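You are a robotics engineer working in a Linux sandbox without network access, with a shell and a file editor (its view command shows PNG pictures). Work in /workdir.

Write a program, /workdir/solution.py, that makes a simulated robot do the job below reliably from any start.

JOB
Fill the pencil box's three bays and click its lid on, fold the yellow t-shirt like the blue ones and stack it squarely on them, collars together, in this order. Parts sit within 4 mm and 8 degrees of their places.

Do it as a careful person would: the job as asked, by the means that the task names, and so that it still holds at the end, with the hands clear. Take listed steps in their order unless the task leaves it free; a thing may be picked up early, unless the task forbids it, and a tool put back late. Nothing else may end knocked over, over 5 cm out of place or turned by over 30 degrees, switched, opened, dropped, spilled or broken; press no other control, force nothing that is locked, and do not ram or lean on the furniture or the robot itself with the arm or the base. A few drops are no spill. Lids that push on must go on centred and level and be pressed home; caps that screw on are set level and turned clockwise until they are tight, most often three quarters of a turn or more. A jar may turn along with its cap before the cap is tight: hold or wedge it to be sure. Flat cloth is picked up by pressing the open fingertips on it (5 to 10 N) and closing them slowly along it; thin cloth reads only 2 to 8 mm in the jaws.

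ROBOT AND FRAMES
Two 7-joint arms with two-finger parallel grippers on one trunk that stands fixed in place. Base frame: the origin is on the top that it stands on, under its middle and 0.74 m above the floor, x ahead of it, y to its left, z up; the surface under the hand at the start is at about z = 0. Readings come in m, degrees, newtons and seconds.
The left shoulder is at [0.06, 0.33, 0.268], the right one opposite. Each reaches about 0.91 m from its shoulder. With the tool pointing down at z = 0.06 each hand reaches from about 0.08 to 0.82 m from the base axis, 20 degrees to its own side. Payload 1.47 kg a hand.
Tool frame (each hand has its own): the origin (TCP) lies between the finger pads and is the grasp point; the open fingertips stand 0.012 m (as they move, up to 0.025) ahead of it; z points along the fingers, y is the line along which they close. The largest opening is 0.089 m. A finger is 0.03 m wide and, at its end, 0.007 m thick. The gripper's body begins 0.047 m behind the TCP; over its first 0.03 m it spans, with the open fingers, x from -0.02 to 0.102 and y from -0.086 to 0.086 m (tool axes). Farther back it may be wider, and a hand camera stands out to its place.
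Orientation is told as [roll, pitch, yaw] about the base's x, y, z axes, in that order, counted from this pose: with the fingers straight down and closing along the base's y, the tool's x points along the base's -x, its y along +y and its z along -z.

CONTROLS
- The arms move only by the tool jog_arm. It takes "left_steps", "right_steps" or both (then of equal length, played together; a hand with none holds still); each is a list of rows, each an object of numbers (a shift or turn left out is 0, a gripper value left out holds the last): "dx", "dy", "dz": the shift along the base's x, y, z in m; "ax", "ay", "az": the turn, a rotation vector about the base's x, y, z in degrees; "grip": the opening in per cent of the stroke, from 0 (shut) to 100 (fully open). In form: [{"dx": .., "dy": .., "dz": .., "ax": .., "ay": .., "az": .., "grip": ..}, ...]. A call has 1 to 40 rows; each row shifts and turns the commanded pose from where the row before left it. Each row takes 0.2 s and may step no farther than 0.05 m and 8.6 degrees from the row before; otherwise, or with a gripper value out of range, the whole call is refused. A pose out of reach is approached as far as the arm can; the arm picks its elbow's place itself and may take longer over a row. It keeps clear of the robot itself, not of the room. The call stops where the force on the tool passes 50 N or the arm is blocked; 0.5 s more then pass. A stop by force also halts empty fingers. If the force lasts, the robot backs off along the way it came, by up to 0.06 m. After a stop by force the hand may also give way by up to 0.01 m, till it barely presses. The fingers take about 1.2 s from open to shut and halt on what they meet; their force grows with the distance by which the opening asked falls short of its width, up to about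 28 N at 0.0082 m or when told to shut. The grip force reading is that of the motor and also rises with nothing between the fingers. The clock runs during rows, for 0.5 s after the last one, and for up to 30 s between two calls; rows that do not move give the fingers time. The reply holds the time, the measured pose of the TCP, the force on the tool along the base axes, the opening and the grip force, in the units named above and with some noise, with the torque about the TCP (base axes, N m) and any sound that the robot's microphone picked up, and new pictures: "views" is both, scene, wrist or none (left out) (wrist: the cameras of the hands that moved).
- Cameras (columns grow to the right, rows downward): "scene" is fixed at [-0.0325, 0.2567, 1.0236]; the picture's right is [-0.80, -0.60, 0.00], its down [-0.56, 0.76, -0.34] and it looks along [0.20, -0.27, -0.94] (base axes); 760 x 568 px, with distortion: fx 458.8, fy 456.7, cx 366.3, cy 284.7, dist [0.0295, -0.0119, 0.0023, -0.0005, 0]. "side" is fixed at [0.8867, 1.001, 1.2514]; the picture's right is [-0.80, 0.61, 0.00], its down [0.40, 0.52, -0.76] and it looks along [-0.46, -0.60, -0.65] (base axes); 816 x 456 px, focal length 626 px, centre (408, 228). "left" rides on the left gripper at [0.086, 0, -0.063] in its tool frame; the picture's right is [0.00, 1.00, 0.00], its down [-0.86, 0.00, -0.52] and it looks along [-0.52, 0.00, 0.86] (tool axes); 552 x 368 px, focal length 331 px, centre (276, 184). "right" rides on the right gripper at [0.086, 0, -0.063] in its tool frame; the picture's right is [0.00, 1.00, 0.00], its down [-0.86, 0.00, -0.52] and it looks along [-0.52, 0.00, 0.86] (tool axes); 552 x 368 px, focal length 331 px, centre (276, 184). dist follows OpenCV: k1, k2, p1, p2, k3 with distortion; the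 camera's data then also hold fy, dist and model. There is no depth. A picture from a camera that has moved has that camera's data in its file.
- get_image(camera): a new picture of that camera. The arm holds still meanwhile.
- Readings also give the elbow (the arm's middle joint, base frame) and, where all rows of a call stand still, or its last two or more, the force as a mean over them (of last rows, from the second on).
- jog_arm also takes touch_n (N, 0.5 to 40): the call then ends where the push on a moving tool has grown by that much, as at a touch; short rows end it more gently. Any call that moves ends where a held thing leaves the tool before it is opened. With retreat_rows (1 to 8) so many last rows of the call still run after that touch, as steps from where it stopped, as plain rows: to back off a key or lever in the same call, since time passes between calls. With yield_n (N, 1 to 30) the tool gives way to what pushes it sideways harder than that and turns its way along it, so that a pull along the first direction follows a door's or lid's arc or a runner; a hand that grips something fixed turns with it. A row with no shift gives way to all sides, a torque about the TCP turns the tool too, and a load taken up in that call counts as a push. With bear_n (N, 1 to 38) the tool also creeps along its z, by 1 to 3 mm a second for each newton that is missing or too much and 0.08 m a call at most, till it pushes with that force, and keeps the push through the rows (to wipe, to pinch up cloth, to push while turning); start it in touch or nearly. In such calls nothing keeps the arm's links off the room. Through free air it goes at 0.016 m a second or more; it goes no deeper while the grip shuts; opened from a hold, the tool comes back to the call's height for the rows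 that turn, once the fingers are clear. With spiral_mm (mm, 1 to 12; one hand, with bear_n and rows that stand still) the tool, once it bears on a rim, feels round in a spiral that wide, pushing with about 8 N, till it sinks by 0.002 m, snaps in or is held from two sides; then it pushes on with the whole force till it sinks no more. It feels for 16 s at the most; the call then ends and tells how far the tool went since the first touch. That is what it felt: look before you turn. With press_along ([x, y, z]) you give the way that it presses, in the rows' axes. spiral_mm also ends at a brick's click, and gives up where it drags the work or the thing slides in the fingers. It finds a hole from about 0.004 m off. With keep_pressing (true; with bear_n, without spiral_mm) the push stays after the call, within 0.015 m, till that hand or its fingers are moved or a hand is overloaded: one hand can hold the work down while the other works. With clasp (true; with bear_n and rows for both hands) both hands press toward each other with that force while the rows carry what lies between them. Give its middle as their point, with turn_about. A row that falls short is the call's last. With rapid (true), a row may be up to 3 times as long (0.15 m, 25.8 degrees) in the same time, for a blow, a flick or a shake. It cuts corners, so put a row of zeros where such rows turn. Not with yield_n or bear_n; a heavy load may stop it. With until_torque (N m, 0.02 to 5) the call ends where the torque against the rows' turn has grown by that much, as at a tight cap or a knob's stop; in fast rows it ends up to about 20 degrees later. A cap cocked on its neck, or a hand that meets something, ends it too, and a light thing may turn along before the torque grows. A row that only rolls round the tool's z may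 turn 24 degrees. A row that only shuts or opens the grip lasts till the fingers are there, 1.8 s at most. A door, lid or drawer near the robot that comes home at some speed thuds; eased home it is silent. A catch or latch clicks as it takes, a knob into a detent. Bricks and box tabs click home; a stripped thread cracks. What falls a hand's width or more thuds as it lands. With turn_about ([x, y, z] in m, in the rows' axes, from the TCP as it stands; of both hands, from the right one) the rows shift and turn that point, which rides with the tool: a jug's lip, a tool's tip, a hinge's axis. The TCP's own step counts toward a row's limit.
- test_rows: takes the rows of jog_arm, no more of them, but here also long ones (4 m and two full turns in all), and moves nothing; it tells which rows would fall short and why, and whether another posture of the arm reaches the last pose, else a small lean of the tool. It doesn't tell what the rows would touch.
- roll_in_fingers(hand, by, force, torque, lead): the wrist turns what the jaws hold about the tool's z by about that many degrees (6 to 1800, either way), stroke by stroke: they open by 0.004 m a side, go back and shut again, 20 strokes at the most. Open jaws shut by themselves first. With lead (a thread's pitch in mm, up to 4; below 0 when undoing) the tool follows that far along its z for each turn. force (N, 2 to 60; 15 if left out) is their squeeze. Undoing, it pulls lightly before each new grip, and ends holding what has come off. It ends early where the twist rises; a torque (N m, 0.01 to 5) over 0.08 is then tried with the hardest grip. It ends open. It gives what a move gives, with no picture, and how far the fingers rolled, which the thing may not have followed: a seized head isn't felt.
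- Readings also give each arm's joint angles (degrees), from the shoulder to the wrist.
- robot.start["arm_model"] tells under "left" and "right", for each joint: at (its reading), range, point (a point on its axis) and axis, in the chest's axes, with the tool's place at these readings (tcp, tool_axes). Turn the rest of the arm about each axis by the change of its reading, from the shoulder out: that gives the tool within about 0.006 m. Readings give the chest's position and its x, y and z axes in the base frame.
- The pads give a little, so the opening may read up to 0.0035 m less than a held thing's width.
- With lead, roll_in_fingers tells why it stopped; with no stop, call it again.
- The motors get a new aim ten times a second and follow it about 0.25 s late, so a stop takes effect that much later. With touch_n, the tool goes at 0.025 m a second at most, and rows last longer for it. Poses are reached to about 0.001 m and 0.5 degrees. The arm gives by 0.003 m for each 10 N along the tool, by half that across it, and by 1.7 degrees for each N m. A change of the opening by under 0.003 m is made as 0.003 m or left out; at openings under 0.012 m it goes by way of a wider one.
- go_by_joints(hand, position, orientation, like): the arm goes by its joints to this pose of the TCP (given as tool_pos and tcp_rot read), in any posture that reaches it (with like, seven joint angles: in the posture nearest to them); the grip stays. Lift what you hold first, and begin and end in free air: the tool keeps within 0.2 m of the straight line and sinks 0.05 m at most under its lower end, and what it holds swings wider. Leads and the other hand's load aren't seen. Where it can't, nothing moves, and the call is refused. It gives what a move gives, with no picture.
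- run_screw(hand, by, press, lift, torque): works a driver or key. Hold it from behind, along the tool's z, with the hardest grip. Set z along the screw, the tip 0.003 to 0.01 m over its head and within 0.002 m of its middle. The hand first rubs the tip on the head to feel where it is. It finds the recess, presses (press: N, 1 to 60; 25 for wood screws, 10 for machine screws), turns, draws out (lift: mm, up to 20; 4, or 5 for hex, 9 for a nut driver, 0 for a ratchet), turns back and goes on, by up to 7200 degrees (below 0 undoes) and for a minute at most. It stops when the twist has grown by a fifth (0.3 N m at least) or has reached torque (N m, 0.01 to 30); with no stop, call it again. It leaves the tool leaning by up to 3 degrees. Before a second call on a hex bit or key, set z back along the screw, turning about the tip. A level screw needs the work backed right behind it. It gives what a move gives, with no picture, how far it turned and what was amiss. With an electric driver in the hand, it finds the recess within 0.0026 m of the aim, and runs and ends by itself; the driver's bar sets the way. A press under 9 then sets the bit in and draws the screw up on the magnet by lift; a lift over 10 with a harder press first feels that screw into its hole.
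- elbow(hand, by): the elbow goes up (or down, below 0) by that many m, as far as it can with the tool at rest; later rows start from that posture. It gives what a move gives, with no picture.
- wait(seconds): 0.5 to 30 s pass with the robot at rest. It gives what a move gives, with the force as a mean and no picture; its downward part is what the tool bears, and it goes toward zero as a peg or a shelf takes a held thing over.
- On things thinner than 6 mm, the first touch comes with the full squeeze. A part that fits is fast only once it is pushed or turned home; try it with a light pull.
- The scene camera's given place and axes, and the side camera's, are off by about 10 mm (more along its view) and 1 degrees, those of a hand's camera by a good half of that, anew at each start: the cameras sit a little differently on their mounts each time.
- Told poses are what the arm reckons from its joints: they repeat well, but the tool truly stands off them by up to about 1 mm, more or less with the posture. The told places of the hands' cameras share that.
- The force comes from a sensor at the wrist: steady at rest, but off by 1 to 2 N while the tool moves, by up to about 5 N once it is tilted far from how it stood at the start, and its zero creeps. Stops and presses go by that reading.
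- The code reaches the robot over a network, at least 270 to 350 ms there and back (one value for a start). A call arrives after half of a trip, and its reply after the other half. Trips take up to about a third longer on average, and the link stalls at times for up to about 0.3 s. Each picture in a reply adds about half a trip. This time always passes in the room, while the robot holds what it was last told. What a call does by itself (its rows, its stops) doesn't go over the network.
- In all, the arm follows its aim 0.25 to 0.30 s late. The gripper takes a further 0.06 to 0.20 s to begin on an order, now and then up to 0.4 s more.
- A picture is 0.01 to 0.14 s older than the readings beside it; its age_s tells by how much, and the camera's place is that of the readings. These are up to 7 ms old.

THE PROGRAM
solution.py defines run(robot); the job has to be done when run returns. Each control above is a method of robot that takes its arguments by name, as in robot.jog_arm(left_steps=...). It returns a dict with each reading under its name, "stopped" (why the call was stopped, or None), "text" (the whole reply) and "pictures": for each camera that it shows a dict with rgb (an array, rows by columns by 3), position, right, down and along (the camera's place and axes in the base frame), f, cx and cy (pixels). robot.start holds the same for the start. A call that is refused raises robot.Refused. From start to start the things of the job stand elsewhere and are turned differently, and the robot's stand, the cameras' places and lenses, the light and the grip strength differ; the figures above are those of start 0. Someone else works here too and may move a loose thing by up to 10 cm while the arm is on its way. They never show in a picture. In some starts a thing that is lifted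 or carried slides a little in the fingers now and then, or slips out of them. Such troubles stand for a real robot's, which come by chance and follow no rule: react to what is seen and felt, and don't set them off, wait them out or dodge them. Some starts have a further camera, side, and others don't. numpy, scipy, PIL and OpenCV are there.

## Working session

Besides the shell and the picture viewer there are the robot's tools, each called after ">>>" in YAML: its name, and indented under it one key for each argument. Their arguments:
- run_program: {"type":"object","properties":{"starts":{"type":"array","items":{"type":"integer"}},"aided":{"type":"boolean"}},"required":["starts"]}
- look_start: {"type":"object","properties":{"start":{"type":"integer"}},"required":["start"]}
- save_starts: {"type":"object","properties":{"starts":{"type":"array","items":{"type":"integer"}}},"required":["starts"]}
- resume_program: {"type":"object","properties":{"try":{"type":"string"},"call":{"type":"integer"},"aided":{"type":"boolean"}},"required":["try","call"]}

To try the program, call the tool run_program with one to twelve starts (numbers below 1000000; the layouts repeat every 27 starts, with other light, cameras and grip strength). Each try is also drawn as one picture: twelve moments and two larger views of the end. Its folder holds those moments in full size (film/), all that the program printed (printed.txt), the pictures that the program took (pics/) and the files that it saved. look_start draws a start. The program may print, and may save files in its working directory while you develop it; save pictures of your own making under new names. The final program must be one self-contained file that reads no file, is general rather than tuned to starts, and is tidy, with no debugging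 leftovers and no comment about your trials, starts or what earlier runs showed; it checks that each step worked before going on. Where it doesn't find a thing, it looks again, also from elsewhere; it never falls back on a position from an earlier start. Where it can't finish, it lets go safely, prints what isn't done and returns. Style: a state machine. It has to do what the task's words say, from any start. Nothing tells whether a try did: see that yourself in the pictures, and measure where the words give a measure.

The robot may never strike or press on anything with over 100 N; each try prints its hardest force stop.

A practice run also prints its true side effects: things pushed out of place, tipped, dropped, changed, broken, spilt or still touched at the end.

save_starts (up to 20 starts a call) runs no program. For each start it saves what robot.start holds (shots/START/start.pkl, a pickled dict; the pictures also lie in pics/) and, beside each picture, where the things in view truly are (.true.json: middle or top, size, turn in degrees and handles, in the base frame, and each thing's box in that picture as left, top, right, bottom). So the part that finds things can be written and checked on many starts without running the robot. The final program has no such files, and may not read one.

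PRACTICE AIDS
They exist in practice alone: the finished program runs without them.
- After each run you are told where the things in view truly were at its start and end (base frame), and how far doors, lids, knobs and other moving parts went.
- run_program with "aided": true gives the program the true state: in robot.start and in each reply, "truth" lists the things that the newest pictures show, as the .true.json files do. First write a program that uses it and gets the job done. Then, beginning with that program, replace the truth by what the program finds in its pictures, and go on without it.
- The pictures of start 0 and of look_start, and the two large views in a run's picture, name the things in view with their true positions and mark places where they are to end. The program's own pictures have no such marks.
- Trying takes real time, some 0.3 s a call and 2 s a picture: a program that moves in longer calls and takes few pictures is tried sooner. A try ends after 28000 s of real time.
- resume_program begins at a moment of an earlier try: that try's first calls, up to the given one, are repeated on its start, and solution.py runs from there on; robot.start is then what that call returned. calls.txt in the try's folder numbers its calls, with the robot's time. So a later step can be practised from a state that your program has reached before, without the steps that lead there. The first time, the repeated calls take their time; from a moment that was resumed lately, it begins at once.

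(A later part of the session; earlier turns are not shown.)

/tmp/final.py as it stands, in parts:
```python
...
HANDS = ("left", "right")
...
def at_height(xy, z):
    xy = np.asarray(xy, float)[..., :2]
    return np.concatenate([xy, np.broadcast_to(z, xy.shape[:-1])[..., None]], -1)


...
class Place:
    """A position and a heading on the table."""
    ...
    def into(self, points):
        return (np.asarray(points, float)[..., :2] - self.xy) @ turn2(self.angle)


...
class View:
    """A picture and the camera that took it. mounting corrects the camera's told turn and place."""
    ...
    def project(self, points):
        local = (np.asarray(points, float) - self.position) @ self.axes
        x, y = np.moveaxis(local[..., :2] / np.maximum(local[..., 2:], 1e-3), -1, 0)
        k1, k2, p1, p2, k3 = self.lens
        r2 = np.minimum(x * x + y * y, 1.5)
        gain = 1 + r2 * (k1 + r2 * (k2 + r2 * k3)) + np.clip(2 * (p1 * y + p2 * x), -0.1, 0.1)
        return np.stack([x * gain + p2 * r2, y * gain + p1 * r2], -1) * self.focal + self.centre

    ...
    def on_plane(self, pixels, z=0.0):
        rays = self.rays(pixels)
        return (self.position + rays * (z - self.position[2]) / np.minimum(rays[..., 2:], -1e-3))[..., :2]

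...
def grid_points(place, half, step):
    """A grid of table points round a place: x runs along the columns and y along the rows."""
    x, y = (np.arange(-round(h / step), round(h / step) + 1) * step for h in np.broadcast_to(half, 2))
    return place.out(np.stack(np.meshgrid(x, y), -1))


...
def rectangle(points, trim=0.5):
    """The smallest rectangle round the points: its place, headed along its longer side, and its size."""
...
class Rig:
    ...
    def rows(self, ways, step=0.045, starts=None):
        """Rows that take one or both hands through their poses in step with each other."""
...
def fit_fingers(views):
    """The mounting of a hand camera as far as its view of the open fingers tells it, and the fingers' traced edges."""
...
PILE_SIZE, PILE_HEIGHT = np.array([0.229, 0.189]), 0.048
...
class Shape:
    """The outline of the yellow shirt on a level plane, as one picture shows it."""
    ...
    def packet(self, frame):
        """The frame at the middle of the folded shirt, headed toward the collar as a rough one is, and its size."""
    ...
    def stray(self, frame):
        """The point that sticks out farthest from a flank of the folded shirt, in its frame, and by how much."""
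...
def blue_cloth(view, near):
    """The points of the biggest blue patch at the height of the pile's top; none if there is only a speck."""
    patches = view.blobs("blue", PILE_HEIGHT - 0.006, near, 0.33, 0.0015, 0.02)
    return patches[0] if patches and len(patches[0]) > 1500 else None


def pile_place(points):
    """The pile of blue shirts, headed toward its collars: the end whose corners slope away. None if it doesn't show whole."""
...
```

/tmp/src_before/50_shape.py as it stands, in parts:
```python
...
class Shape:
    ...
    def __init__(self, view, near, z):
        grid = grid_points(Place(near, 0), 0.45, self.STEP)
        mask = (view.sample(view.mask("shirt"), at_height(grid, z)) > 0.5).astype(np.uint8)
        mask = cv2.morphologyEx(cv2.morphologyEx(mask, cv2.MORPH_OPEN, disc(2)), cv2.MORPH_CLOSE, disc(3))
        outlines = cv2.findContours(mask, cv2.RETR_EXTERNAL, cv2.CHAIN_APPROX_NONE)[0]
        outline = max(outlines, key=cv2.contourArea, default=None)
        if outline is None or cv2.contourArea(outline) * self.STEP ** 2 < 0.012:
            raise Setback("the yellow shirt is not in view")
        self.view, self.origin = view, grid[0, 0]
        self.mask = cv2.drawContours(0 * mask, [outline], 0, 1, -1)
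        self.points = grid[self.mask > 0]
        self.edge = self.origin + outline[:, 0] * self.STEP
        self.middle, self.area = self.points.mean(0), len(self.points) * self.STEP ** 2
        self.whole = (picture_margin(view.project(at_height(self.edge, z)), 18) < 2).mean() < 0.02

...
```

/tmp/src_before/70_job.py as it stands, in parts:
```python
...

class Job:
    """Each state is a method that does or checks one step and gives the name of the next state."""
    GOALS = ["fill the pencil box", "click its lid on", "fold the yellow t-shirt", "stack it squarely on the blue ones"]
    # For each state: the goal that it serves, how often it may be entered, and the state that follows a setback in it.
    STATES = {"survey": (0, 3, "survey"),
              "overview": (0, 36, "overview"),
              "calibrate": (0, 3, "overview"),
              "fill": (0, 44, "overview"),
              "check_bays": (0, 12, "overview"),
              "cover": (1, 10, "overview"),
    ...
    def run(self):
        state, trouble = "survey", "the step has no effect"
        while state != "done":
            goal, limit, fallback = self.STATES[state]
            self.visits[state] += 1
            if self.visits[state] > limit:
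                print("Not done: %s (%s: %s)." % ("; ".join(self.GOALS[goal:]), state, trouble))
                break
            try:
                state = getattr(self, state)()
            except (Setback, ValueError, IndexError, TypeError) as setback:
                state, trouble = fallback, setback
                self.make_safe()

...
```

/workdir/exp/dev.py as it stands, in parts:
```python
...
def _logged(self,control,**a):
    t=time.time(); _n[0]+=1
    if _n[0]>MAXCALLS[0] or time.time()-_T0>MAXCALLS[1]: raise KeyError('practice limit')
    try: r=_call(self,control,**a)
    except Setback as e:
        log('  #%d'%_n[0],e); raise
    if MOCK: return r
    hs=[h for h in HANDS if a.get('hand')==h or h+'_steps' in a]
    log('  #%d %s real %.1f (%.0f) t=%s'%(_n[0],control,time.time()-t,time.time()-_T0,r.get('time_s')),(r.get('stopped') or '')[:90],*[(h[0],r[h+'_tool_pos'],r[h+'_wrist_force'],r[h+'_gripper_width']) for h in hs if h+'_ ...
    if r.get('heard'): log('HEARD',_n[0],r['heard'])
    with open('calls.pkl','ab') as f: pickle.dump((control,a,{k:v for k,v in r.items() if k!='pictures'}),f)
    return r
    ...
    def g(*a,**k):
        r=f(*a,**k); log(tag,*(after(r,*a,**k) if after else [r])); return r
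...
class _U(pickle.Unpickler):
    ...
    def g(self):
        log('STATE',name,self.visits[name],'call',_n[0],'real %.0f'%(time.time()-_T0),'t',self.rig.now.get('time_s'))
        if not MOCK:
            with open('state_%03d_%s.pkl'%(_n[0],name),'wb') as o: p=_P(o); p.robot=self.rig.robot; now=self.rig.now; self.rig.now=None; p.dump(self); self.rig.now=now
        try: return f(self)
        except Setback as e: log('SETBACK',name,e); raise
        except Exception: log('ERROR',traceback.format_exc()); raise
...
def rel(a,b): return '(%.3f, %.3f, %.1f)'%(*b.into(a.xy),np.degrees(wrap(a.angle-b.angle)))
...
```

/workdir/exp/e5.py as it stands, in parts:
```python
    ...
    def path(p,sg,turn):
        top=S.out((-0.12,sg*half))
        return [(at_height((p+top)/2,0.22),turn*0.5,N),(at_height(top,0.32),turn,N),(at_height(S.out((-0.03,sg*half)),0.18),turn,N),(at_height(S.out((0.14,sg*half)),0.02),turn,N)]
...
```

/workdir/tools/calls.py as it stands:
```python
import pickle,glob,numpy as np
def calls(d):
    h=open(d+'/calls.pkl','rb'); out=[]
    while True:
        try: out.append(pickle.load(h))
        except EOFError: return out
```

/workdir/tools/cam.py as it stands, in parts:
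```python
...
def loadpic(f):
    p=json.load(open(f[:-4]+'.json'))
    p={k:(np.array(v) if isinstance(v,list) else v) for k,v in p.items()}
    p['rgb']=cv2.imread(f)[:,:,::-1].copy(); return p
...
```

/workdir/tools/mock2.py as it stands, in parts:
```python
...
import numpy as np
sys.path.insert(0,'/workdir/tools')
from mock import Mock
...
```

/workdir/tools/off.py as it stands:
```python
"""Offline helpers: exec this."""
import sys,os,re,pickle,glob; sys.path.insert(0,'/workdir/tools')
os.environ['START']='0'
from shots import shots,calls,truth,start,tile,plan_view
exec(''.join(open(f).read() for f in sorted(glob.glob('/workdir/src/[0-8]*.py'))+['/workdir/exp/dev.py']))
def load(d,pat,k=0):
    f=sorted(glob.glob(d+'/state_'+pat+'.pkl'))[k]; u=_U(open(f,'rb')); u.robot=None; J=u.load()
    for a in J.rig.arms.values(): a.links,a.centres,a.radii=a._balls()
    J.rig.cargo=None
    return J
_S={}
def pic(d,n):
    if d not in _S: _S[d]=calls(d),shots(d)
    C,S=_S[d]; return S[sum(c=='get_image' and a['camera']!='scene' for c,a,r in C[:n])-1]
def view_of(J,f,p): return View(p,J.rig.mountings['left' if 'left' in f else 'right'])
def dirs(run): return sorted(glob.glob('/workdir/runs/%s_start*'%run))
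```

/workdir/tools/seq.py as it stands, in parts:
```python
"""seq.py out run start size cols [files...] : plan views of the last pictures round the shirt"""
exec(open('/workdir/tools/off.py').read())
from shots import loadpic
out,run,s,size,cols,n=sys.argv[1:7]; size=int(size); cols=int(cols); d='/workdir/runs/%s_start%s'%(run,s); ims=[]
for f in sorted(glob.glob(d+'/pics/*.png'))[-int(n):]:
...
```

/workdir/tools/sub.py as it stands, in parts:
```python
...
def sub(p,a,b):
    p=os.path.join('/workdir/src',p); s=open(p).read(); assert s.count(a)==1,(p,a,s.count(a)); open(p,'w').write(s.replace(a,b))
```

```bash
cd /workdir && python3 - <<'EOF'
import sys; sys.path.insert(0,'/workdir/tools')
from sub import sub
sub('50_shape.py','self.middle, self.area = self.points.mean(0), len(self.points) * self.STEP ** 2','self.middle = self.points.mean(0)')
sub('70_job.py','''            except (Setback, ValueError, IndexError, TypeError) as setback:''','''            except (Setback, *MISREADINGS) as setback:''')
sub('70_job.py','''class Job:
''','''MISREADINGS = (ValueError, LookupError, TypeError, cv2.error)  # what a fit raises where a picture shows too little


class Job:
''')
s=open('/workdir/exp/dev.py').read()
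s=s.replace("KeyError('practice limit')","RuntimeError('practice limit')")+"Shape.area=property(lambda s:len(s.points)*s.STEP**2)\n"
open('/workdir/exp/dev.py','w').write(s)
EOF
./b.sh exp/side.py; python3 tools/mock2.py 12 | tail -2; cat src/[0-8]*.py > solution.py; python3 -c "
import runpy; g=runpy.run_path('solution.py'); print(g['run'])"; grep -nE "open\(|pickle|truth|print\(" solution.py; rm -rf src_bak38; cp -r src src_bak38
```

```text
Done.
cpu 41.793503284454346
<function run at 0x7f79121728e0>
127:    def footprint(self, place):
1296:    return at_height(LID.footprint(box), RIM_HEIGHT)
1415:            view = look(self.rig, at_height(item.footprint(old), item.height), 0.17 + 0.3 * item.length, [hand], slant=slant)
1525:        return outline_points(item.footprint(self.places[item.name]), 0.005)[0]
2183:                print("Not done: %s (%s: %s)." % ("; ".join(self.GOALS[goal:]), state, trouble))
2324:        print("Not done: the yellow t-shirt lies on the blue ones, but %s." % faults if faults else "Done.")
```

>>> run_program:
  starts: [3000,3001,3002,3003,3004,3005,3006,3007,3008,3009,3010,3011]
  aided: false

```text
start 3000: the program ran to its end; ended at 652 s after 344 calls; force stops 0; side effects: none; picture: runs/038_start3000/film.png
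truly, at the start (base frame, m): pencil box middle [0.405, 0.004, 0.007], turned 144.0 degrees; flat highlighter middle [0.315, -0.085, 0.014], turned 138.0 degrees; small glue stick middle [0.307, -0.146, 0.016], turned 138.0 degrees; school eraser middle [0.216, -0.301, 0.008], turned -61.0 degrees; pencil box lid middle [0.241, -0.167, 0.019], turned 138.0 degrees; yellow t-shirt middle [0.05, 0.131, 0.032], its own corners (two of the hem, then the upper outer ends) [[0.11, 0.182, 0.001], [0.057, 0.132, 0.001], [-0.049, 0.18, 0.001], [0.14, 0.102, 0.001]], the middle of its top edge [-0.031, 0.099, 0.005], 21% lying open; school things board middle [0.274, -0.13, 0.006], turned 138.0 degrees
truly, at the end (base frame, m): pencil box middle [0.409, 0.004, 0.007], turned 145.0 degrees; flat highlighter middle [0.402, -0.007, 0.012], turned 145.0 degrees; small glue stick middle [0.436, 0.0, 0.014], turned 145.0 degrees; school eraser middle [0.382, 0.037, 0.012], turned -35.0 degrees; pencil box lid middle [0.409, 0.004, 0.017], turned 145.0 degrees; yellow t-shirt middle [-0.193, 0.463, 0.062], its own corners (two of the hem, then the upper outer ends) [[-0.252, 0.393, 0.064], [-0.273, 0.492, 0.065], [-0.227, 0.431, 0.058], [-0.15, 0.393, 0.057]], the middle of its top edge [-0.294, 0.419, 0.05], 27% lying open; folded t-shirt middle [-0.198, 0.458, 0.037], turned 117.0 degrees; folded t-shirt middle [-0.203, 0.45, 0.016], turned 114.0 degrees; shirt board middle [-0.201, 0.451, 0.003], turned 116.0 degrees
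Done.

start 3001: the program ran to its end; ended at 663 s after 328 calls; force stops 0; side effects: none; picture: runs/038_start3001/film.png
truly, at the start (base frame, m): pencil box middle [0.295, 0.096, 0.007], turned 136.0 degrees; flat highlighter middle [0.244, -0.025, 0.014], turned 135.0 degrees; small glue stick middle [0.234, -0.085, 0.016], turned 135.0 degrees; school eraser middle [0.335, -0.057, 0.011], turned -130.0 degrees; pencil box lid middle [0.166, -0.102, 0.019], turned 135.0 degrees; yellow t-shirt middle [-0.043, 0.179, 0.032], its own corners (two of the hem, then the upper outer ends) [[0.013, 0.235, 0.001], [-0.035, 0.181, 0.001], [-0.145, 0.22, 0.001], [0.049, 0.158, 0.001]], the middle of its top edge [-0.121, 0.14, 0.005], 21% lying open; school things board middle [0.202, -0.067, 0.006], turned 135.0 degrees
truly, at the end (base frame, m): pencil box middle [0.296, 0.097, 0.007], turned 136.0 degrees; flat highlighter middle [0.288, 0.089, 0.012], turned 136.0 degrees; small glue stick middle [0.323, 0.089, 0.014], turned 136.0 degrees; school eraser middle [0.276, 0.134, 0.012], turned -44.0 degrees; pencil box lid middle [0.296, 0.097, 0.017], turned 136.0 degrees; yellow t-shirt middle [-0.259, 0.552, 0.062], its own corners (two of the hem, then the upper outer ends) [[-0.302, 0.472, 0.056], [-0.334, 0.555, 0.064], [-0.273, 0.502, 0.076], [-0.237, 0.486, 0.057]], the middle of its top edge [-0.345, 0.486, 0.048], 26% lying open; folded t-shirt middle [-0.257, 0.558, 0.037], turned 131.0 degrees; folded t-shirt middle [-0.27, 0.549, 0.016], turned 128.0 degrees; shirt board middle [-0.264, 0.547, 0.003], turned 129.0 degrees
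Done.

start 3002: the program ran to its end; ended at 654 s after 317 calls; force stops 0; side effects: none; picture: runs/038_start3002/film.png
truly, at the start (base frame, m): pencil box middle [0.331, 0.006, 0.007], turned 127.0 degrees; flat highlighter middle [0.281, -0.071, 0.014], turned 130.0 degrees; small glue stick middle [0.265, -0.13, 0.016], turned 130.0 degrees; school eraser middle [0.477, -0.009, 0.008], turned 132.0 degrees; pencil box lid middle [0.197, -0.142, 0.019], turned 130.0 degrees; yellow t-shirt middle [-0.071, 0.142, 0.032], its own corners (two of the hem, then the upper outer ends) [[-0.004, 0.185, 0.001], [-0.063, 0.143, 0.001], [-0.162, 0.204, 0.001], [0.014, 0.102, 0.001]], the middle of its top edge [-0.155, 0.121, 0.005], 20% lying open; school things board middle [0.235, -0.109, 0.006], turned 130.0 degrees
truly, at the end (base frame, m): pencil box middle [0.337, 0.003, 0.007], turned 126.0 degrees; flat highlighter middle [0.327, -0.004, 0.012], turned 126.0 degrees; small glue stick middle [0.361, -0.009, 0.014], turned 126.0 degrees; school eraser middle [0.322, 0.043, 0.012], turned 126.0 degrees; pencil box lid middle [0.337, 0.003, 0.017], turned 126.0 degrees; yellow t-shirt middle [-0.264, 0.495, 0.062], its own corners (two of the hem, then the upper outer ends) [[-0.317, 0.426, 0.059], [-0.342, 0.497, 0.061], [-0.319, 0.506, 0.065], [-0.212, 0.435, 0.053]], the middle of its top edge [-0.335, 0.414, 0.055], 28% lying open; folded t-shirt middle [-0.258, 0.49, 0.037], turned 135.0 degrees; folded t-shirt middle [-0.264, 0.481, 0.016], turned 132.0 degrees; shirt board middle [-0.259, 0.483, 0.003], turned 133.0 degrees
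truly, parts that move: pedal bin lid turns from 0 (shut) to 94 (open) degrees: -0 at the start, -0 to -0 on the way, -0 at the end
Done.

start 3003: the program ran to its end; ended at 627 s after 294 calls; force stops 0; side effects: none; picture: runs/038_start3003/film.png
truly, at the start (base frame, m): pencil box middle [0.326, 0.038, 0.007], turned 130.0 degrees; flat highlighter middle [0.15, 0.045, 0.008], turned -108.0 degrees; small glue stick middle [0.269, -0.12, 0.016], turned 135.0 degrees; school eraser middle [0.343, -0.112, 0.014], turned -114.0 degrees; pencil box lid middle [0.202, -0.138, 0.019], turned 135.0 degrees; yellow t-shirt middle [-0.004, 0.153, 0.032], its own corners (two of the hem, then the upper outer ends) [[0.059, 0.202, 0.001], [0.004, 0.154, 0.001], [-0.101, 0.204, 0.001], [0.086, 0.122, 0.001]], the middle of its top edge [-0.085, 0.123, 0.005], 20% lying open; school things board middle [0.237, -0.102, 0.006], turned 135.0 degrees
truly, at the end (base frame, m): pencil box middle [0.331, 0.039, 0.007], turned 130.0 degrees; flat highlighter middle [0.321, 0.031, 0.012], turned -50.0 degrees; small glue stick middle [0.356, 0.029, 0.014], turned 130.0 degrees; school eraser middle [0.314, 0.077, 0.012], turned -50.0 degrees; pencil box lid middle [0.331, 0.039, 0.017], turned 130.0 degrees; yellow t-shirt middle [-0.232, 0.505, 0.061], its own corners (two of the hem, then the upper outer ends) [[-0.272, 0.447, 0.058], [-0.329, 0.562, 0.026], [-0.265, 0.47, 0.065], [-0.21, 0.415, 0.056]], the middle of its top edge [-0.337, 0.461, 0.049], 27% lying open; folded t-shirt middle [-0.234, 0.5, 0.037], turned 123.0 degrees; folded t-shirt middle [-0.243, 0.493, 0.016], turned 120.0 degrees; shirt board middle [-0.237, 0.492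, 0.003], turned 122.0 degrees
Done.

start 3004: the program ran to its end; ended at 647 s after 308 calls; force stops 0; side effects: none; picture: runs/038_start3004/film.png
truly, at the start (base frame, m): pencil box middle [0.327, 0.03, 0.007], turned 148.0 degrees; flat highlighter middle [0.247, -0.021, 0.014], turned 131.0 degrees; small glue stick middle [0.232, -0.08, 0.016], turned 131.0 degrees; school eraser middle [0.138, -0.196, 0.008], turned -161.0 degrees; pencil box lid middle [0.164, -0.093, 0.019], turned 131.0 degrees; yellow t-shirt middle [-0.112, 0.159, 0.032], its own corners (two of the hem, then the upper outer ends) [[-0.043, 0.198, 0.001], [-0.104, 0.158, 0.001], [-0.199, 0.225, 0.001], [-0.029, 0.114, 0.001]], the middle of its top edge [-0.197, 0.142, 0.005], 20% lying open; school things board middle [0.202, -0.06, 0.006], turned 131.0 degrees
truly, at the end (base frame, m): pencil box middle [0.329, 0.028, 0.007], turned 149.0 degrees; flat highlighter middle [0.323, 0.017, 0.012], turned 149.0 degrees; small glue stick middle [0.356, 0.025, 0.014], turned 149.0 degrees; school eraser middle [0.301, 0.059, 0.012], turned 149.0 degrees; pencil box lid middle [0.329, 0.028, 0.017], turned 149.0 degrees; yellow t-shirt middle [-0.275, 0.514, 0.06], its own corners (two of the hem, then the upper outer ends) [[-0.315, 0.437, 0.057], [-0.359, 0.545, 0.057], [-0.279, 0.474, 0.071], [-0.319, 0.486, 0.06]], the middle of its top edge [-0.357, 0.436, 0.047], 29% lying open; folded t-shirt middle [-0.275, 0.514, 0.037], turned 131.0 degrees; folded t-shirt middle [-0.284, 0.506, 0.016], turned 129.0 degrees; shirt board middle [-0.277, 0.506, 0.003], turned 130.0 degrees
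Done.

start 3005: the program ran to its end; ended at 603 s after 293 calls; force stops 0; side effects: none; picture: runs/038_start3005/film.png
truly, at the start (base frame, m): pencil box middle [0.372, -0.002, 0.007], turned 123.0 degrees; flat highlighter middle [0.31, -0.092, 0.014], turned 132.0 degrees; small glue stick middle [0.296, -0.151, 0.016], turned 132.0 degrees; school eraser middle [0.453, -0.14, 0.008], turned -69.0 degrees; pencil box lid middle [0.228, -0.165, 0.019], turned 132.0 degrees; yellow t-shirt middle [0.049, 0.165, 0.032], its own corners (two of the hem, then the upper outer ends) [[0.108, 0.219, 0.001], [0.057, 0.167, 0.001], [-0.051, 0.211, 0.001], [0.141, 0.14, 0.001]], the middle of its top edge [-0.03, 0.13, 0.005], 20% lying open; school things board middle [0.265, -0.132, 0.006], turned 132.0 degrees
truly, at the end (base frame, m): pencil box middle [0.378, -0.003, 0.007], turned 123.0 degrees; flat highlighter middle [0.367, -0.01, 0.012], turned 123.0 degrees; small glue stick middle [0.402, -0.017, 0.014], turned 123.0 degrees; school eraser middle [0.365, 0.037, 0.012], turned -57.0 degrees; pencil box lid middle [0.378, -0.003, 0.017], turned 123.0 degrees; yellow t-shirt middle [-0.204, 0.47, 0.061], its own corners (two of the hem, then the upper outer ends) [[-0.226, 0.392, 0.062], [-0.28, 0.447, 0.064], [-0.207, 0.427, 0.061], [-0.13, 0.429, 0.054]], the middle of its top edge [-0.249, 0.368, 0.049], 26% lying open; folded t-shirt middle [-0.212, 0.468, 0.037], turned 150.0 degrees; folded t-shirt middle [-0.212, 0.448, 0.016], turned 147.0 degrees; shirt board middle [-0.213, 0.457, 0.003], turned 149.0 degrees
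truly, parts that move: pedal bin lid turns from 0 (shut) to 94 (open) degrees: -0 at the start, -0 to -0 on the way, -0 at the end
Done.

start 3006: the program ran to its end; ended at 659 s after 329 calls; force stops 0; side effects: none; picture: runs/038_start3006/film.png
truly, at the start (base frame, m): pencil box middle [0.4, 0.012, 0.007], turned 142.0 degrees; flat highlighter middle [0.315, -0.095, 0.014], turned 135.0 degrees; small glue stick middle [0.304, -0.155, 0.016], turned 135.0 degrees; school eraser middle [0.208, -0.041, 0.008], turned -135.0 degrees; pencil box lid middle [0.237, -0.173, 0.019], turned 135.0 degrees; yellow t-shirt middle [0.045, 0.159, 0.032], its own corners (two of the hem, then the upper outer ends) [[0.101, 0.215, 0.001], [0.052, 0.161, 0.001], [-0.057, 0.201, 0.001], [0.137, 0.138, 0.001]], the middle of its top edge [-0.033, 0.121, 0.005], 21% lying open; school things board middle [0.272, -0.138, 0.006], turned 135.0 degrees
truly, at the end (base frame, m): pencil box middle [0.407, 0.013, 0.007], turned 141.0 degrees; flat highlighter middle [0.399, 0.003, 0.012], turned 141.0 degrees; small glue stick middle [0.434, 0.008, 0.014], turned 141.0 degrees; school eraser middle [0.384, 0.048, 0.012], turned -39.0 degrees; pencil box lid middle [0.407, 0.013, 0.017], turned 141.0 degrees; yellow t-shirt middle [-0.2, 0.488, 0.062], its own corners (two of the hem, then the upper outer ends) [[-0.21, 0.396, 0.057], [-0.264, 0.468, 0.061], [-0.241, 0.478, 0.065], [-0.166, 0.441, 0.056]], the middle of its top edge [-0.278, 0.418, 0.051], 26% lying open; folded t-shirt middle [-0.193, 0.493, 0.037], turned 144.0 degrees; folded t-shirt middle [-0.196, 0.474, 0.016], turned 142.0 degrees; shirt board middle [-0.195, 0.482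, 0.003], turned 143.0 degrees
Done.

start 3007: the program ran to its end; ended at 603 s after 288 calls; force stops 0; side effects: none; picture: runs/038_start3007/film.png
truly, at the start (base frame, m): pencil box middle [0.294, 0.061, 0.007], turned 135.0 degrees; flat highlighter middle [0.245, -0.019, 0.014], turned 105.0 degrees; small glue stick middle [0.218, -0.083, 0.016], turned 132.0 degrees; school eraser middle [0.378, 0.072, 0.008], turned -14.0 degrees; pencil box lid middle [0.149, -0.097, 0.019], turned 132.0 degrees; yellow t-shirt middle [-0.104, 0.186, 0.032], its own corners (two of the hem, then the upper outer ends) [[-0.035, 0.225, 0.001], [-0.096, 0.186, 0.001], [-0.192, 0.253, 0.001], [-0.021, 0.141, 0.001]], the middle of its top edge [-0.19, 0.17, 0.005], 21% lying open; school things board middle [0.187, -0.064, 0.006], turned 132.0 degrees
truly, at the end (base frame, m): pencil box middle [0.3, 0.061, 0.007], turned 135.0 degrees; flat highlighter middle [0.291, 0.052, 0.012], turned 135.0 degrees; small glue stick middle [0.325, 0.052, 0.014], turned 135.0 degrees; school eraser middle [0.28, 0.098, 0.012], turned -46.0 degrees; pencil box lid middle [0.3, 0.061, 0.017], turned 135.0 degrees; yellow t-shirt middle [-0.266, 0.546, 0.061], its own corners (two of the hem, then the upper outer ends) [[-0.302, 0.458, 0.06], [-0.352, 0.548, 0.061], [-0.283, 0.509, 0.067], [-0.229, 0.516, 0.057]], the middle of its top edge [-0.318, 0.452, 0.052], 26% lying open; folded t-shirt middle [-0.269, 0.548, 0.037], turned 139.0 degrees; folded t-shirt middle [-0.274, 0.535, 0.016], turned 136.0 degrees; shirt board middle [-0.27, 0.541, 0.003], turned 137.0 degrees
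Done.

start 3008: the program ran to its end; ended at 740 s after 345 calls; force stops 0; side effects: none; picture: runs/038_start3008/film.png
truly, at the start (base frame, m): pencil box middle [0.406, -0.031, 0.007], turned 135.0 degrees; flat highlighter middle [0.445, 0.031, 0.008], turned -38.0 degrees; small glue stick middle [0.304, -0.155, 0.016], turned 135.0 degrees; school eraser middle [0.227, 0.051, 0.008], turned -73.0 degrees; pencil box lid middle [0.237, -0.173, 0.019], turned 135.0 degrees; yellow t-shirt middle [0.04, 0.119, 0.032], its own corners (two of the hem, then the upper outer ends) [[0.096, 0.175, 0.001], [0.047, 0.121, 0.001], [-0.062, 0.16, 0.001], [0.132, 0.098, 0.001]], the middle of its top edge [-0.038, 0.08, 0.005], 21% lying open; school things board middle [0.272, -0.138, 0.006], turned 135.0 degrees
truly, at the end (base frame, m): pencil box middle [0.411, -0.03, 0.007], turned 135.0 degrees; flat highlighter middle [0.402, -0.038, 0.012], turned -45.0 degrees; small glue stick middle [0.437, -0.039, 0.014], turned 135.0 degrees; school eraser middle [0.391, 0.007, 0.012], turned -45.0 degrees; pencil box lid middle [0.411, -0.03, 0.017], turned 135.0 degrees; yellow t-shirt middle [-0.211, 0.472, 0.061], its own corners (two of the hem, then the upper outer ends) [[-0.23, 0.381, 0.063], [-0.284, 0.456, 0.061], [-0.281, 0.502, 0.059], [-0.237, 0.439, 0.064]], the middle of its top edge [-0.262, 0.374, 0.046], 28% lying open; folded t-shirt middle [-0.204, 0.475, 0.037], turned 144.0 degrees; folded t-shirt middle [-0.205, 0.457, 0.016], turned 142.0 degrees; shirt board middle [-0.205, 0.466, 0.003], turned 143.0 degrees
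Done.

start 3009: the program ran to its end; ended at 691 s after 330 calls; force stops 0; side effects: none; picture: runs/038_start3009/film.png
truly, at the start (base frame, m): pencil box middle [0.257, 0.474, 0.007], turned -124.0 degrees; flat highlighter middle [0.314, 0.384, 0.014], turned -140.0 degrees; small glue stick middle [0.373, 0.369, 0.016], turned -140.0 degrees; school eraser middle [0.117, 0.459, 0.008], turned -4.0 degrees; pencil box lid middle [0.385, 0.3, 0.019], turned -140.0 degrees; yellow t-shirt middle [0.143, 0.033, 0.032], its own corners (two of the hem, then the upper outer ends) [[0.103, 0.102, 0.001], [0.143, 0.041, 0.001], [0.079, -0.056, 0.001], [0.186, 0.118, 0.001]], the middle of its top edge [0.162, -0.052, 0.005], 20% lying open
truly, at the end (base frame, m): pencil box middle [0.257, 0.476, 0.007], turned -123.0 degrees; flat highlighter middle [0.267, 0.469, 0.012], turned -123.0 degrees; small glue stick middle [0.26, 0.502, 0.014], turned -123.0 degrees; school eraser middle [0.225, 0.448, 0.012], turned 57.0 degrees; pencil box lid middle [0.257, 0.476, 0.017], turned -123.0 degrees; yellow t-shirt middle [-0.242, -0.127, 0.061], its own corners (two of the hem, then the upper outer ends) [[-0.161, -0.118, 0.061], [-0.186, -0.177, 0.056], [-0.188, -0.126, 0.059], [-0.2, -0.053, 0.059]], the middle of its top edge [-0.145, -0.186, 0.049], 28% lying open; school things board middle [0.353, 0.338, 0.006], turned -140.0 degrees; folded t-shirt middle [-0.24, -0.136, 0.037], turned -117.0 degrees; folded t-shirt middle [-0.225, -0.136, 0.016], turned -120.0 degrees; shirt board middle [-0.232, -0.135, 0.003], turned -118.0 degrees
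truly, parts that move: pedal bin lid turns from 0 (shut) to 94 (open) degrees: -0 at the start, -0 to -0 on the way, -0 at the end
Done.

start 3010: the program ran to its end; ended at 619 s after 314 calls; force stops 0; side effects: none; picture: runs/038_start3010/film.png
truly, at the start (base frame, m): pencil box middle [0.199, 0.456, 0.007], turned -115.0 degrees; flat highlighter middle [0.308, 0.385, 0.014], turned -135.0 degrees; small glue stick middle [0.368, 0.375, 0.016], turned -135.0 degrees; school eraser middle [0.346, 0.17, 0.008], turned -163.0 degrees; pencil box lid middle [0.385, 0.308, 0.019], turned -135.0 degrees; yellow t-shirt middle [0.135, 0.065, 0.032], its own corners (two of the hem, then the upper outer ends) [[0.088, 0.13, 0.001], [0.134, 0.073, 0.001], [0.078, -0.029, 0.001], [0.17, 0.153, 0.001]], the middle of its top edge [0.161, -0.018, 0.005], 21% lying open; school things board middle [0.35, 0.343, 0.006], turned -135.0 degrees
truly, at the end (base frame, m): pencil box middle [0.2, 0.457, 0.007], turned -115.0 degrees; flat highlighter middle [0.211, 0.452, 0.012], turned -115.0 degrees; small glue stick middle [0.2, 0.483, 0.014], turned -115.0 degrees; school eraser middle [0.173, 0.424, 0.012], turned -115.0 degrees; pencil box lid middle [0.2, 0.457, 0.018], turned -115.0 degrees; yellow t-shirt middle [-0.257, -0.134, 0.062], its own corners (two of the hem, then the upper outer ends) [[-0.164, -0.154, 0.059], [-0.246, -0.21, 0.065], [-0.256, -0.168, 0.053], [-0.207, -0.123, 0.065]], the middle of its top edge [-0.194, -0.22, 0.049], 27% lying open; school things board middle [0.35, 0.331, 0.006], turned -136.0 degrees; folded t-shirt middle [-0.264, -0.137, 0.037], turned -139.0 degrees; folded t-shirt middle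 [-0.255, -0.147, 0.016], turned -142.0 degrees; shirt board middle [-0.255, -0.14, 0.003], turned -140.0 degrees
Done.

start 3011: the program ran to its end; ended at 715 s after 339 calls; force stops 0; side effects: none; picture: runs/038_start3011/film.png
truly, at the start (base frame, m): pencil box middle [0.404, -0.022, 0.007], turned 136.0 degrees; flat highlighter middle [0.315, -0.095, 0.014], turned 135.0 degrees; small glue stick middle [0.304, -0.155, 0.016], turned 135.0 degrees; school eraser middle [0.234, 0.008, 0.008], turned 60.0 degrees; pencil box lid middle [0.237, -0.173, 0.019], turned 135.0 degrees; yellow t-shirt middle [0.047, 0.146, 0.032], its own corners (two of the hem, then the upper outer ends) [[0.108, 0.197, 0.001], [0.055, 0.148, 0.001], [-0.052, 0.196, 0.001], [0.137, 0.118, 0.001]], the middle of its top edge [-0.034, 0.114, 0.005], 20% lying open; school things board middle [0.272, -0.138, 0.006], turned 135.0 degrees
truly, at the end (base frame, m): pencil box middle [0.407, -0.025, 0.007], turned 137.0 degrees; flat highlighter middle [0.399, -0.034, 0.012], turned 137.0 degrees; small glue stick middle [0.433, -0.033, 0.014], turned 136.0 degrees; school eraser middle [0.386, 0.012, 0.012], turned 137.0 degrees; pencil box lid middle [0.407, -0.025, 0.017], turned 137.0 degrees; yellow t-shirt middle [-0.198, 0.465, 0.061], its own corners (two of the hem, then the upper outer ends) [[-0.241, 0.395, 0.065], [-0.263, 0.446, 0.06], [-0.212, 0.421, 0.073], [-0.155, 0.383, 0.048]], the middle of its top edge [-0.286, 0.395, 0.049], 28% lying open; folded t-shirt middle [-0.203, 0.462, 0.037], turned 131.0 degrees; folded t-shirt middle [-0.213, 0.454, 0.016], turned 128.0 degrees; shirt board middle [-0.207, 0.454, 0.003], turned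 130.0 degrees
Done.
```

```bash
cd /workdir; cat tools/shots.py | head -30; ls runs/038_start3003/ runs/038_start3003/pics | tail -22; cat runs/038_start3003/pics/$(ls runs/038_start3003/pics | grep json | tail -1) | head -c 600
```

```text
import sys,glob,os,cv2,numpy as np
sys.path.insert(0,'/workdir/tools')
from cam import *
from calls import calls
def shots(d):
    """[(file, picture, truth dict)] for the get_image calls of hand cameras"""
    C=[(a['camera'],r) for c,a,r in calls(d) if c=='get_image' and a['camera'] in('left','right')]
    F=[f for f in sorted(glob.glob(d+'/pics/*_left.png')+glob.glob(d+'/pics/*_right.png')) if not os.path.exists(f.rsplit('_',1)[0]+'_scene.png')]
    return [(f,loadpic(f),{t['name']:t for t in r.get('truth',[])}) for f,(h,r) in zip(F[len(F)-len(C):],C)]
def plan_view(p,c,a,half,size,z=0.004):
    R=np.array([[np.cos(a),-np.sin(a)],[np.sin(a),np.cos(a)]])
    X,Y=np.meshgrid(np.linspace(-half,half,size),np.linspace(half,-half,size))
    W=np.stack([X,Y],-1)@R.T+c
    uv=proj(p,np.dstack([W,0*X+z])).astype(np.float32)-0.5
    im=cv2.remap(p['rgb'],uv[...,0],uv[...,1],cv2.INTER_CUBIC)[:,:,::-1].copy()
    def px(P):
        q=(np.array(P[:2])-c)@R; return int((q[0]+half)/2/half*size),int((half-q[1])/2/half*size)
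    return im,px
def tile(ims,cols,out):
    while len(ims)%cols: ims.append(ims[0]*0)
    cv2.imwrite(out,np.vstack([np.hstack(ims[k:k+cols]) for k in range(0,len(ims),cols)]))
239_left.json
239_left.png
257_left.json
257_left.png
260_left.json
260_left.png
278_left.json
278_left.png
292_left.json
292_left.png
295_left.json
295_left.png
307_left.json
307_left.png
312_left.json
312_left.png
320_left.json
320_left.png
323_left.json
323_left.png
339_left.json
339_left.png
{"position": [-0.2365, 0.5009, 0.463], "right": [-1.0, -0.001, -0.0036], "down": [-0.0012, 0.9973, 0.0732], "along": [0.0035, 0.0733, -0.9973], "f": 330.8, "cx": 276.0, "cy": 184.0, "age_s": 0.033}
```

```bash
cd /workdir && ls runs/038_start3003/; cat > tools/fin.py <<'EOF'
"""fin.py out size cols run [starts]: last hand picture, rectified on the pile that the program finds (no dev logs needed)"""
exec(open('/workdir/tools/off.py').read())
from cam import loadpic
out,size,cols,run=sys.argv[1:5]; size=int(size); ims=[]
log=lambda *a:None
for d in ['/workdir/runs/%s_start%s'%(run,s) for s in sys.argv[5:]] or dirs(run):
    F=sorted(glob.glob(d+'/pics/*_left.png')+glob.glob(d+'/pics/*_right.png'))
    M={h:fit_fingers([View(loadpic([f for f in F if h in f][-1]))])[0] for h in HANDS}
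    V=lambda f:View(loadpic(f),M['left' if 'left' in f else 'right'])
    v=V(F[-1]); near=v.on_plane(np.array([[276,150.]]),0.05)[0]
    for f in F[::-1][:9]:
        pts=blue_cloth(V(f),near)
        if pts is not None and (pile:=pile_place(pts)): break
    sh=Shape(v,pile.xy,0.06); fr,sz=sh.packet(pile); p,e=sh.stray(fr); E=pile.into(sh.edge)
    print(d[-4:],'off',rel(fr,pile),'size',sz,'stray %.3f'%e,'beyond pile: spine %.3f collar %.3f sides %.3f %.3f'%(-E[:,0].min()-PILE_SIZE[0]/2,E[:,0].max()-PILE_SIZE[0]/2,-E[:,1].min()-PILE_SIZE[1]/2,E[:,1].max()-PILE_SIZE[1]/2))
    g=grid_points(Place(pile.xy,pile.angle-np.pi/2),0.16,0.32/size)[::-1][:size,:size]; uv=v.project(at_height(g,0.058).reshape(-1,3)).reshape(size,size,2).astype(np.float32)
    im=cv2.remap(v.rgb,uv[...,0],uv[...,1],cv2.INTER_CUBIC); im=np.clip(im*(200/np.percentile(im,97)),0,255).astype(np.uint8)
    h=(PILE_SIZE[::-1]/0.32*size/2).astype(int); cv2.rectangle(im,tuple(size//2-h),tuple(size//2+h),(0,0,255),1)
    cv2.putText(im,d[-4:],(3,14),0,0.5,(255,0,0),1); ims.append(im)
cols=int(cols); ims+=[ims[0]*0]*(-len(ims)%cols)
cv2.imwrite(out,np.vstack([np.hstack(ims[i:i+cols]) for i in range(0,len(ims),cols)])[...,::-1])
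EOF
rm -f view/a.png; python3 tools/fin.py view/a.png 340 4 038
```

```text
calls.txt
film
film.png
pics
printed.txt
solution.py
3000 off (-0.013, -0.007, -3.6) size [0.218 0.193] stray 0.005 beyond pile: spine 0.011 collar -0.013 sides 0.016 -0.003
3001 off (0.002, 0.001, -1.1) size [0.222 0.18 ] stray 0.004 beyond pile: spine -0.003 collar 0.005 sides 0.002 -0.003
3002 off (0.007, -0.087, 39.5) size [0.221 0.21 ] stray 0.005 beyond pile: spine 0.010 collar 0.025 sides 0.132 -0.042
3003 off (-0.020, -0.031, 12.8) size [0.221 0.187] stray 0.008 beyond pile: spine 0.031 collar -0.006 sides 0.036 -0.014
3004 off (0.006, -0.002, -1.2) size [0.229 0.196] stray 0.009 beyond pile: spine -0.002 collar 0.012 sides 0.007 0.007
3005 off (-0.002, 0.003, 2.7) size [0.218 0.183] stray 0.004 beyond pile: spine -0.000 collar 0.000 sides -0.006 0.010
3006 off (0.003, -0.002, -1.8) size [0.213 0.181] stray 0.009 beyond pile: spine -0.008 collar -0.002 sides 0.005 -0.003
3007 off (0.005, 0.003, 2.8) size [0.22  0.186] stray 0.005 beyond pile: spine -0.008 collar 0.011 sides -0.006 0.013
3008 off (0.013, 0.002, -1.1) size [0.221 0.206] stray 0.008 beyond pile: spine -0.013 collar 0.016 sides 0.007 0.019
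3009 off (0.004, 0.001, -1.3) size [0.223 0.192] stray 0.010 beyond pile: spine -0.003 collar 0.009 sides 0.004 0.007
3010 off (0.005, 0.006, 3.9) size [0.214 0.195] stray 0.007 beyond pile: spine -0.010 collar 0.004 sides -0.001 0.021
3011 off (-0.002, -0.002, -3.5) size [0.221 0.194] stray 0.010 beyond pile: spine 0.003 collar 0.001 sides 0.008 0.007
```

View /workdir/view/a.png

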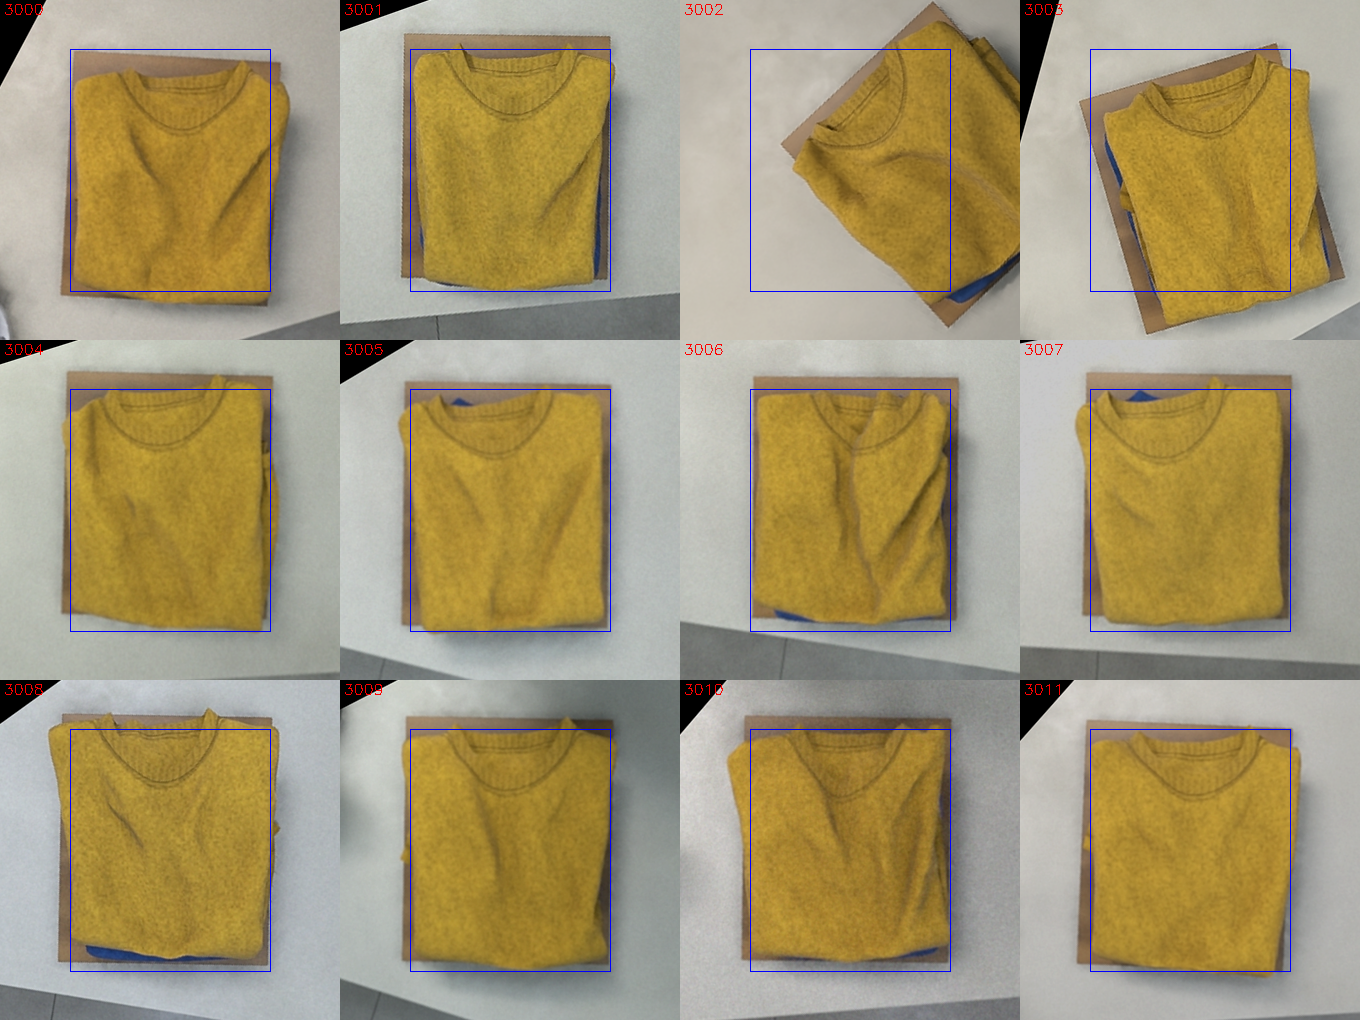

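```bash
cd /workdir && ls runs/038_start3003/film; python3 - <<'EOF'
from PIL import Image
import glob
for f in sorted(glob.glob('/workdir/runs/038_start3003/film/*'))[-3:]+['/workdir/runs/038_start3003/film.png']: print(f,Image.open(f).size)
EOF
cat tools/seq.py
```

```text
00_0s.png
01_21s.png
02_58s.png
03_92s.png
04_116s.png
05_151s.png
06_189s.png
07_242s.png
08_292s.png
09_408s.png
10_508s.png
11_627s.png
/workdir/runs/038_start3003/film/09_408s.png (640, 400)
/workdir/runs/038_start3003/film/10_508s.png (640, 400)
/workdir/runs/038_start3003/film/11_627s.png (640, 400)
/workdir/runs/038_start3003/film.png (1280, 1000)
"""seq.py out run start size cols [files...] : plan views of the last pictures round the shirt"""
exec(open('/workdir/tools/off.py').read())
from shots import loadpic
out,run,s,size,cols,n=sys.argv[1:7]; size=int(size); cols=int(cols); d='/workdir/runs/%s_start%s'%(run,s); ims=[]
for f in sorted(glob.glob(d+'/pics/*.png'))[-int(n):]:
    im=cv2.imread(f); p=loadpic(f); v=View(p,np.zeros(6))
    if 'scene' in f: c=v.project(np.array([[-0.03,-0.12,0.0]]))[0]; k=size/300
    else: c=(276,184); k=size/340
    im=cv2.warpAffine(im,np.array([[k,0,size/2-k*c[0]],[0,k,size/2-k*c[1]]]),(size,size),flags=cv2.INTER_CUBIC); ims.append(np.clip(im*(200/np.percentile(im,90)),0,255).astype(np.uint8))
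ims+=[ims[0]*0]*(-len(ims)%cols)
cv2.imwrite(out,np.vstack([np.hstack(ims[i:i+cols]) for i in range(0,len(ims),cols)]))
```

View /workdir/runs/038_start3003/film.png

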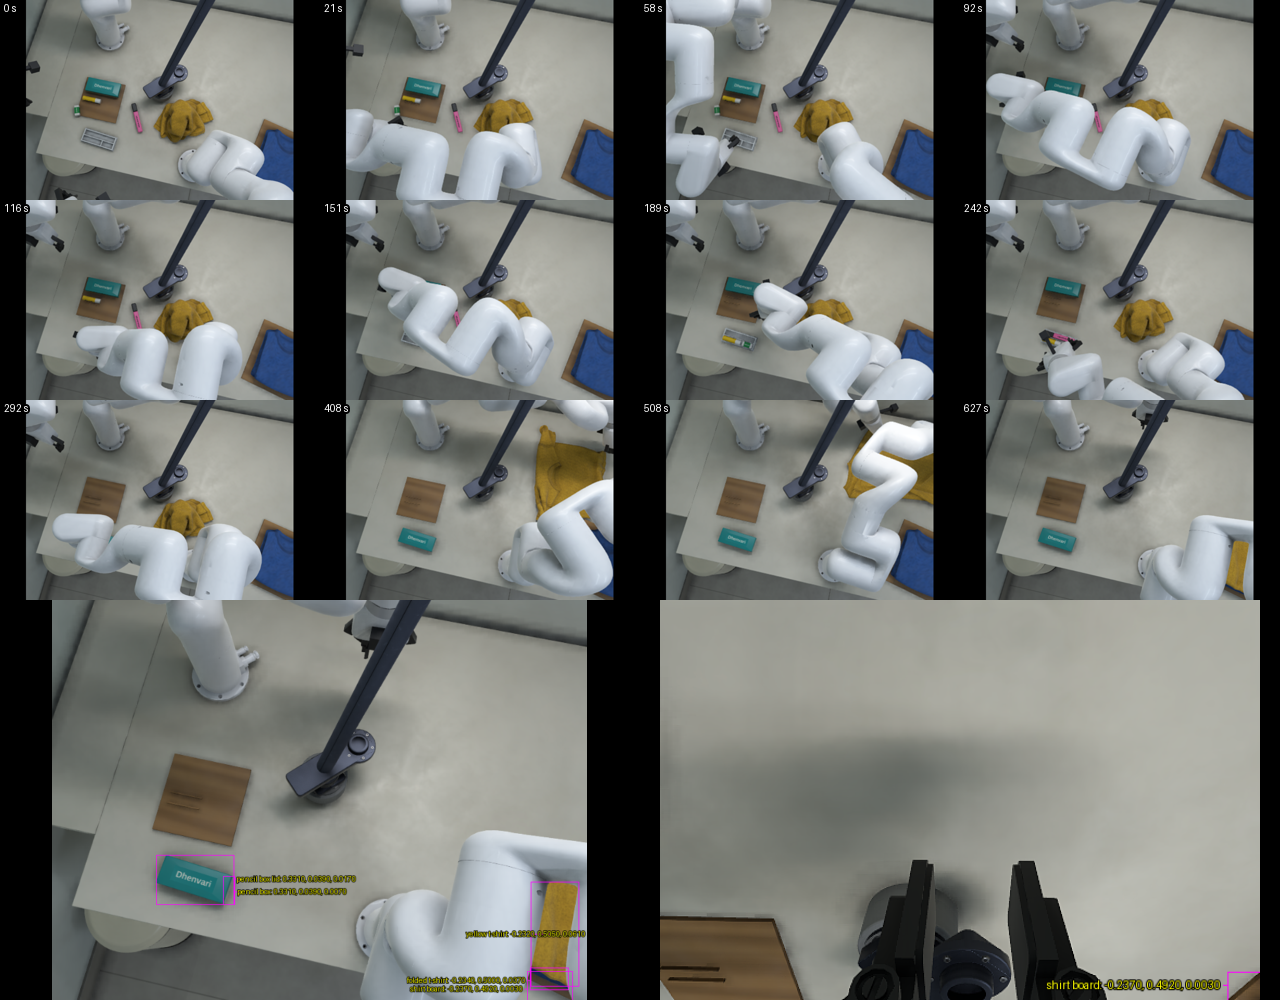

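```bash
cd /workdir && cat > tools/seq2.py <<'EOF'
"""seq2.py out size n run starts... : plan views of the last n pictures that show the shirt whole"""
exec(open('/workdir/tools/off.py').read())
from cam import loadpic
out,size,n,run=sys.argv[1:5]; size=int(size); n=int(n); rows=[]
log=lambda *a:None
for s in sys.argv[5:]:
    d='/workdir/runs/%s_start%s'%(run,s); ims=[]
    for f in sorted(glob.glob(d+'/pics/*_left.png')+glob.glob(d+'/pics/*_right.png'))[::-1]:
        v=View(loadpic(f)); c=v.on_plane(np.array([[276,165.]]),0.02)[0]; z=0.058 if not ims else 0.01
        try: sh=Shape(v,c,z)
        except Setback: continue
        if np.linalg.norm(sh.middle-c)>0.1: continue
        pl,sz=rectangle(sh.points); half=max(sz)/2+0.03
        g=grid_points(pl,half,2*half/size)[::-1][:size,:size]; uv=v.project(at_height(g,z).reshape(-1,3)).reshape(size,size,2).astype(np.float32)
        im=cv2.remap(v.rgb,uv[...,0],uv[...,1],cv2.INTER_CUBIC); im=np.clip(im*(220/np.percentile(im,97)),0,255).astype(np.uint8)
        cv2.putText(im,s+' '+os.path.basename(f)[:3],(3,14),0,0.5,(255,0,0),1); ims.insert(0,im)
        if len(ims)==n: break
    rows.append(np.hstack(ims))
cv2.imwrite(out,np.vstack(rows)[...,::-1])
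EOF
rm -f view/a.png; python3 tools/seq2.py view/a.png 260 6 038 3002 3003 3006 3010
```

```text
(no output)
```

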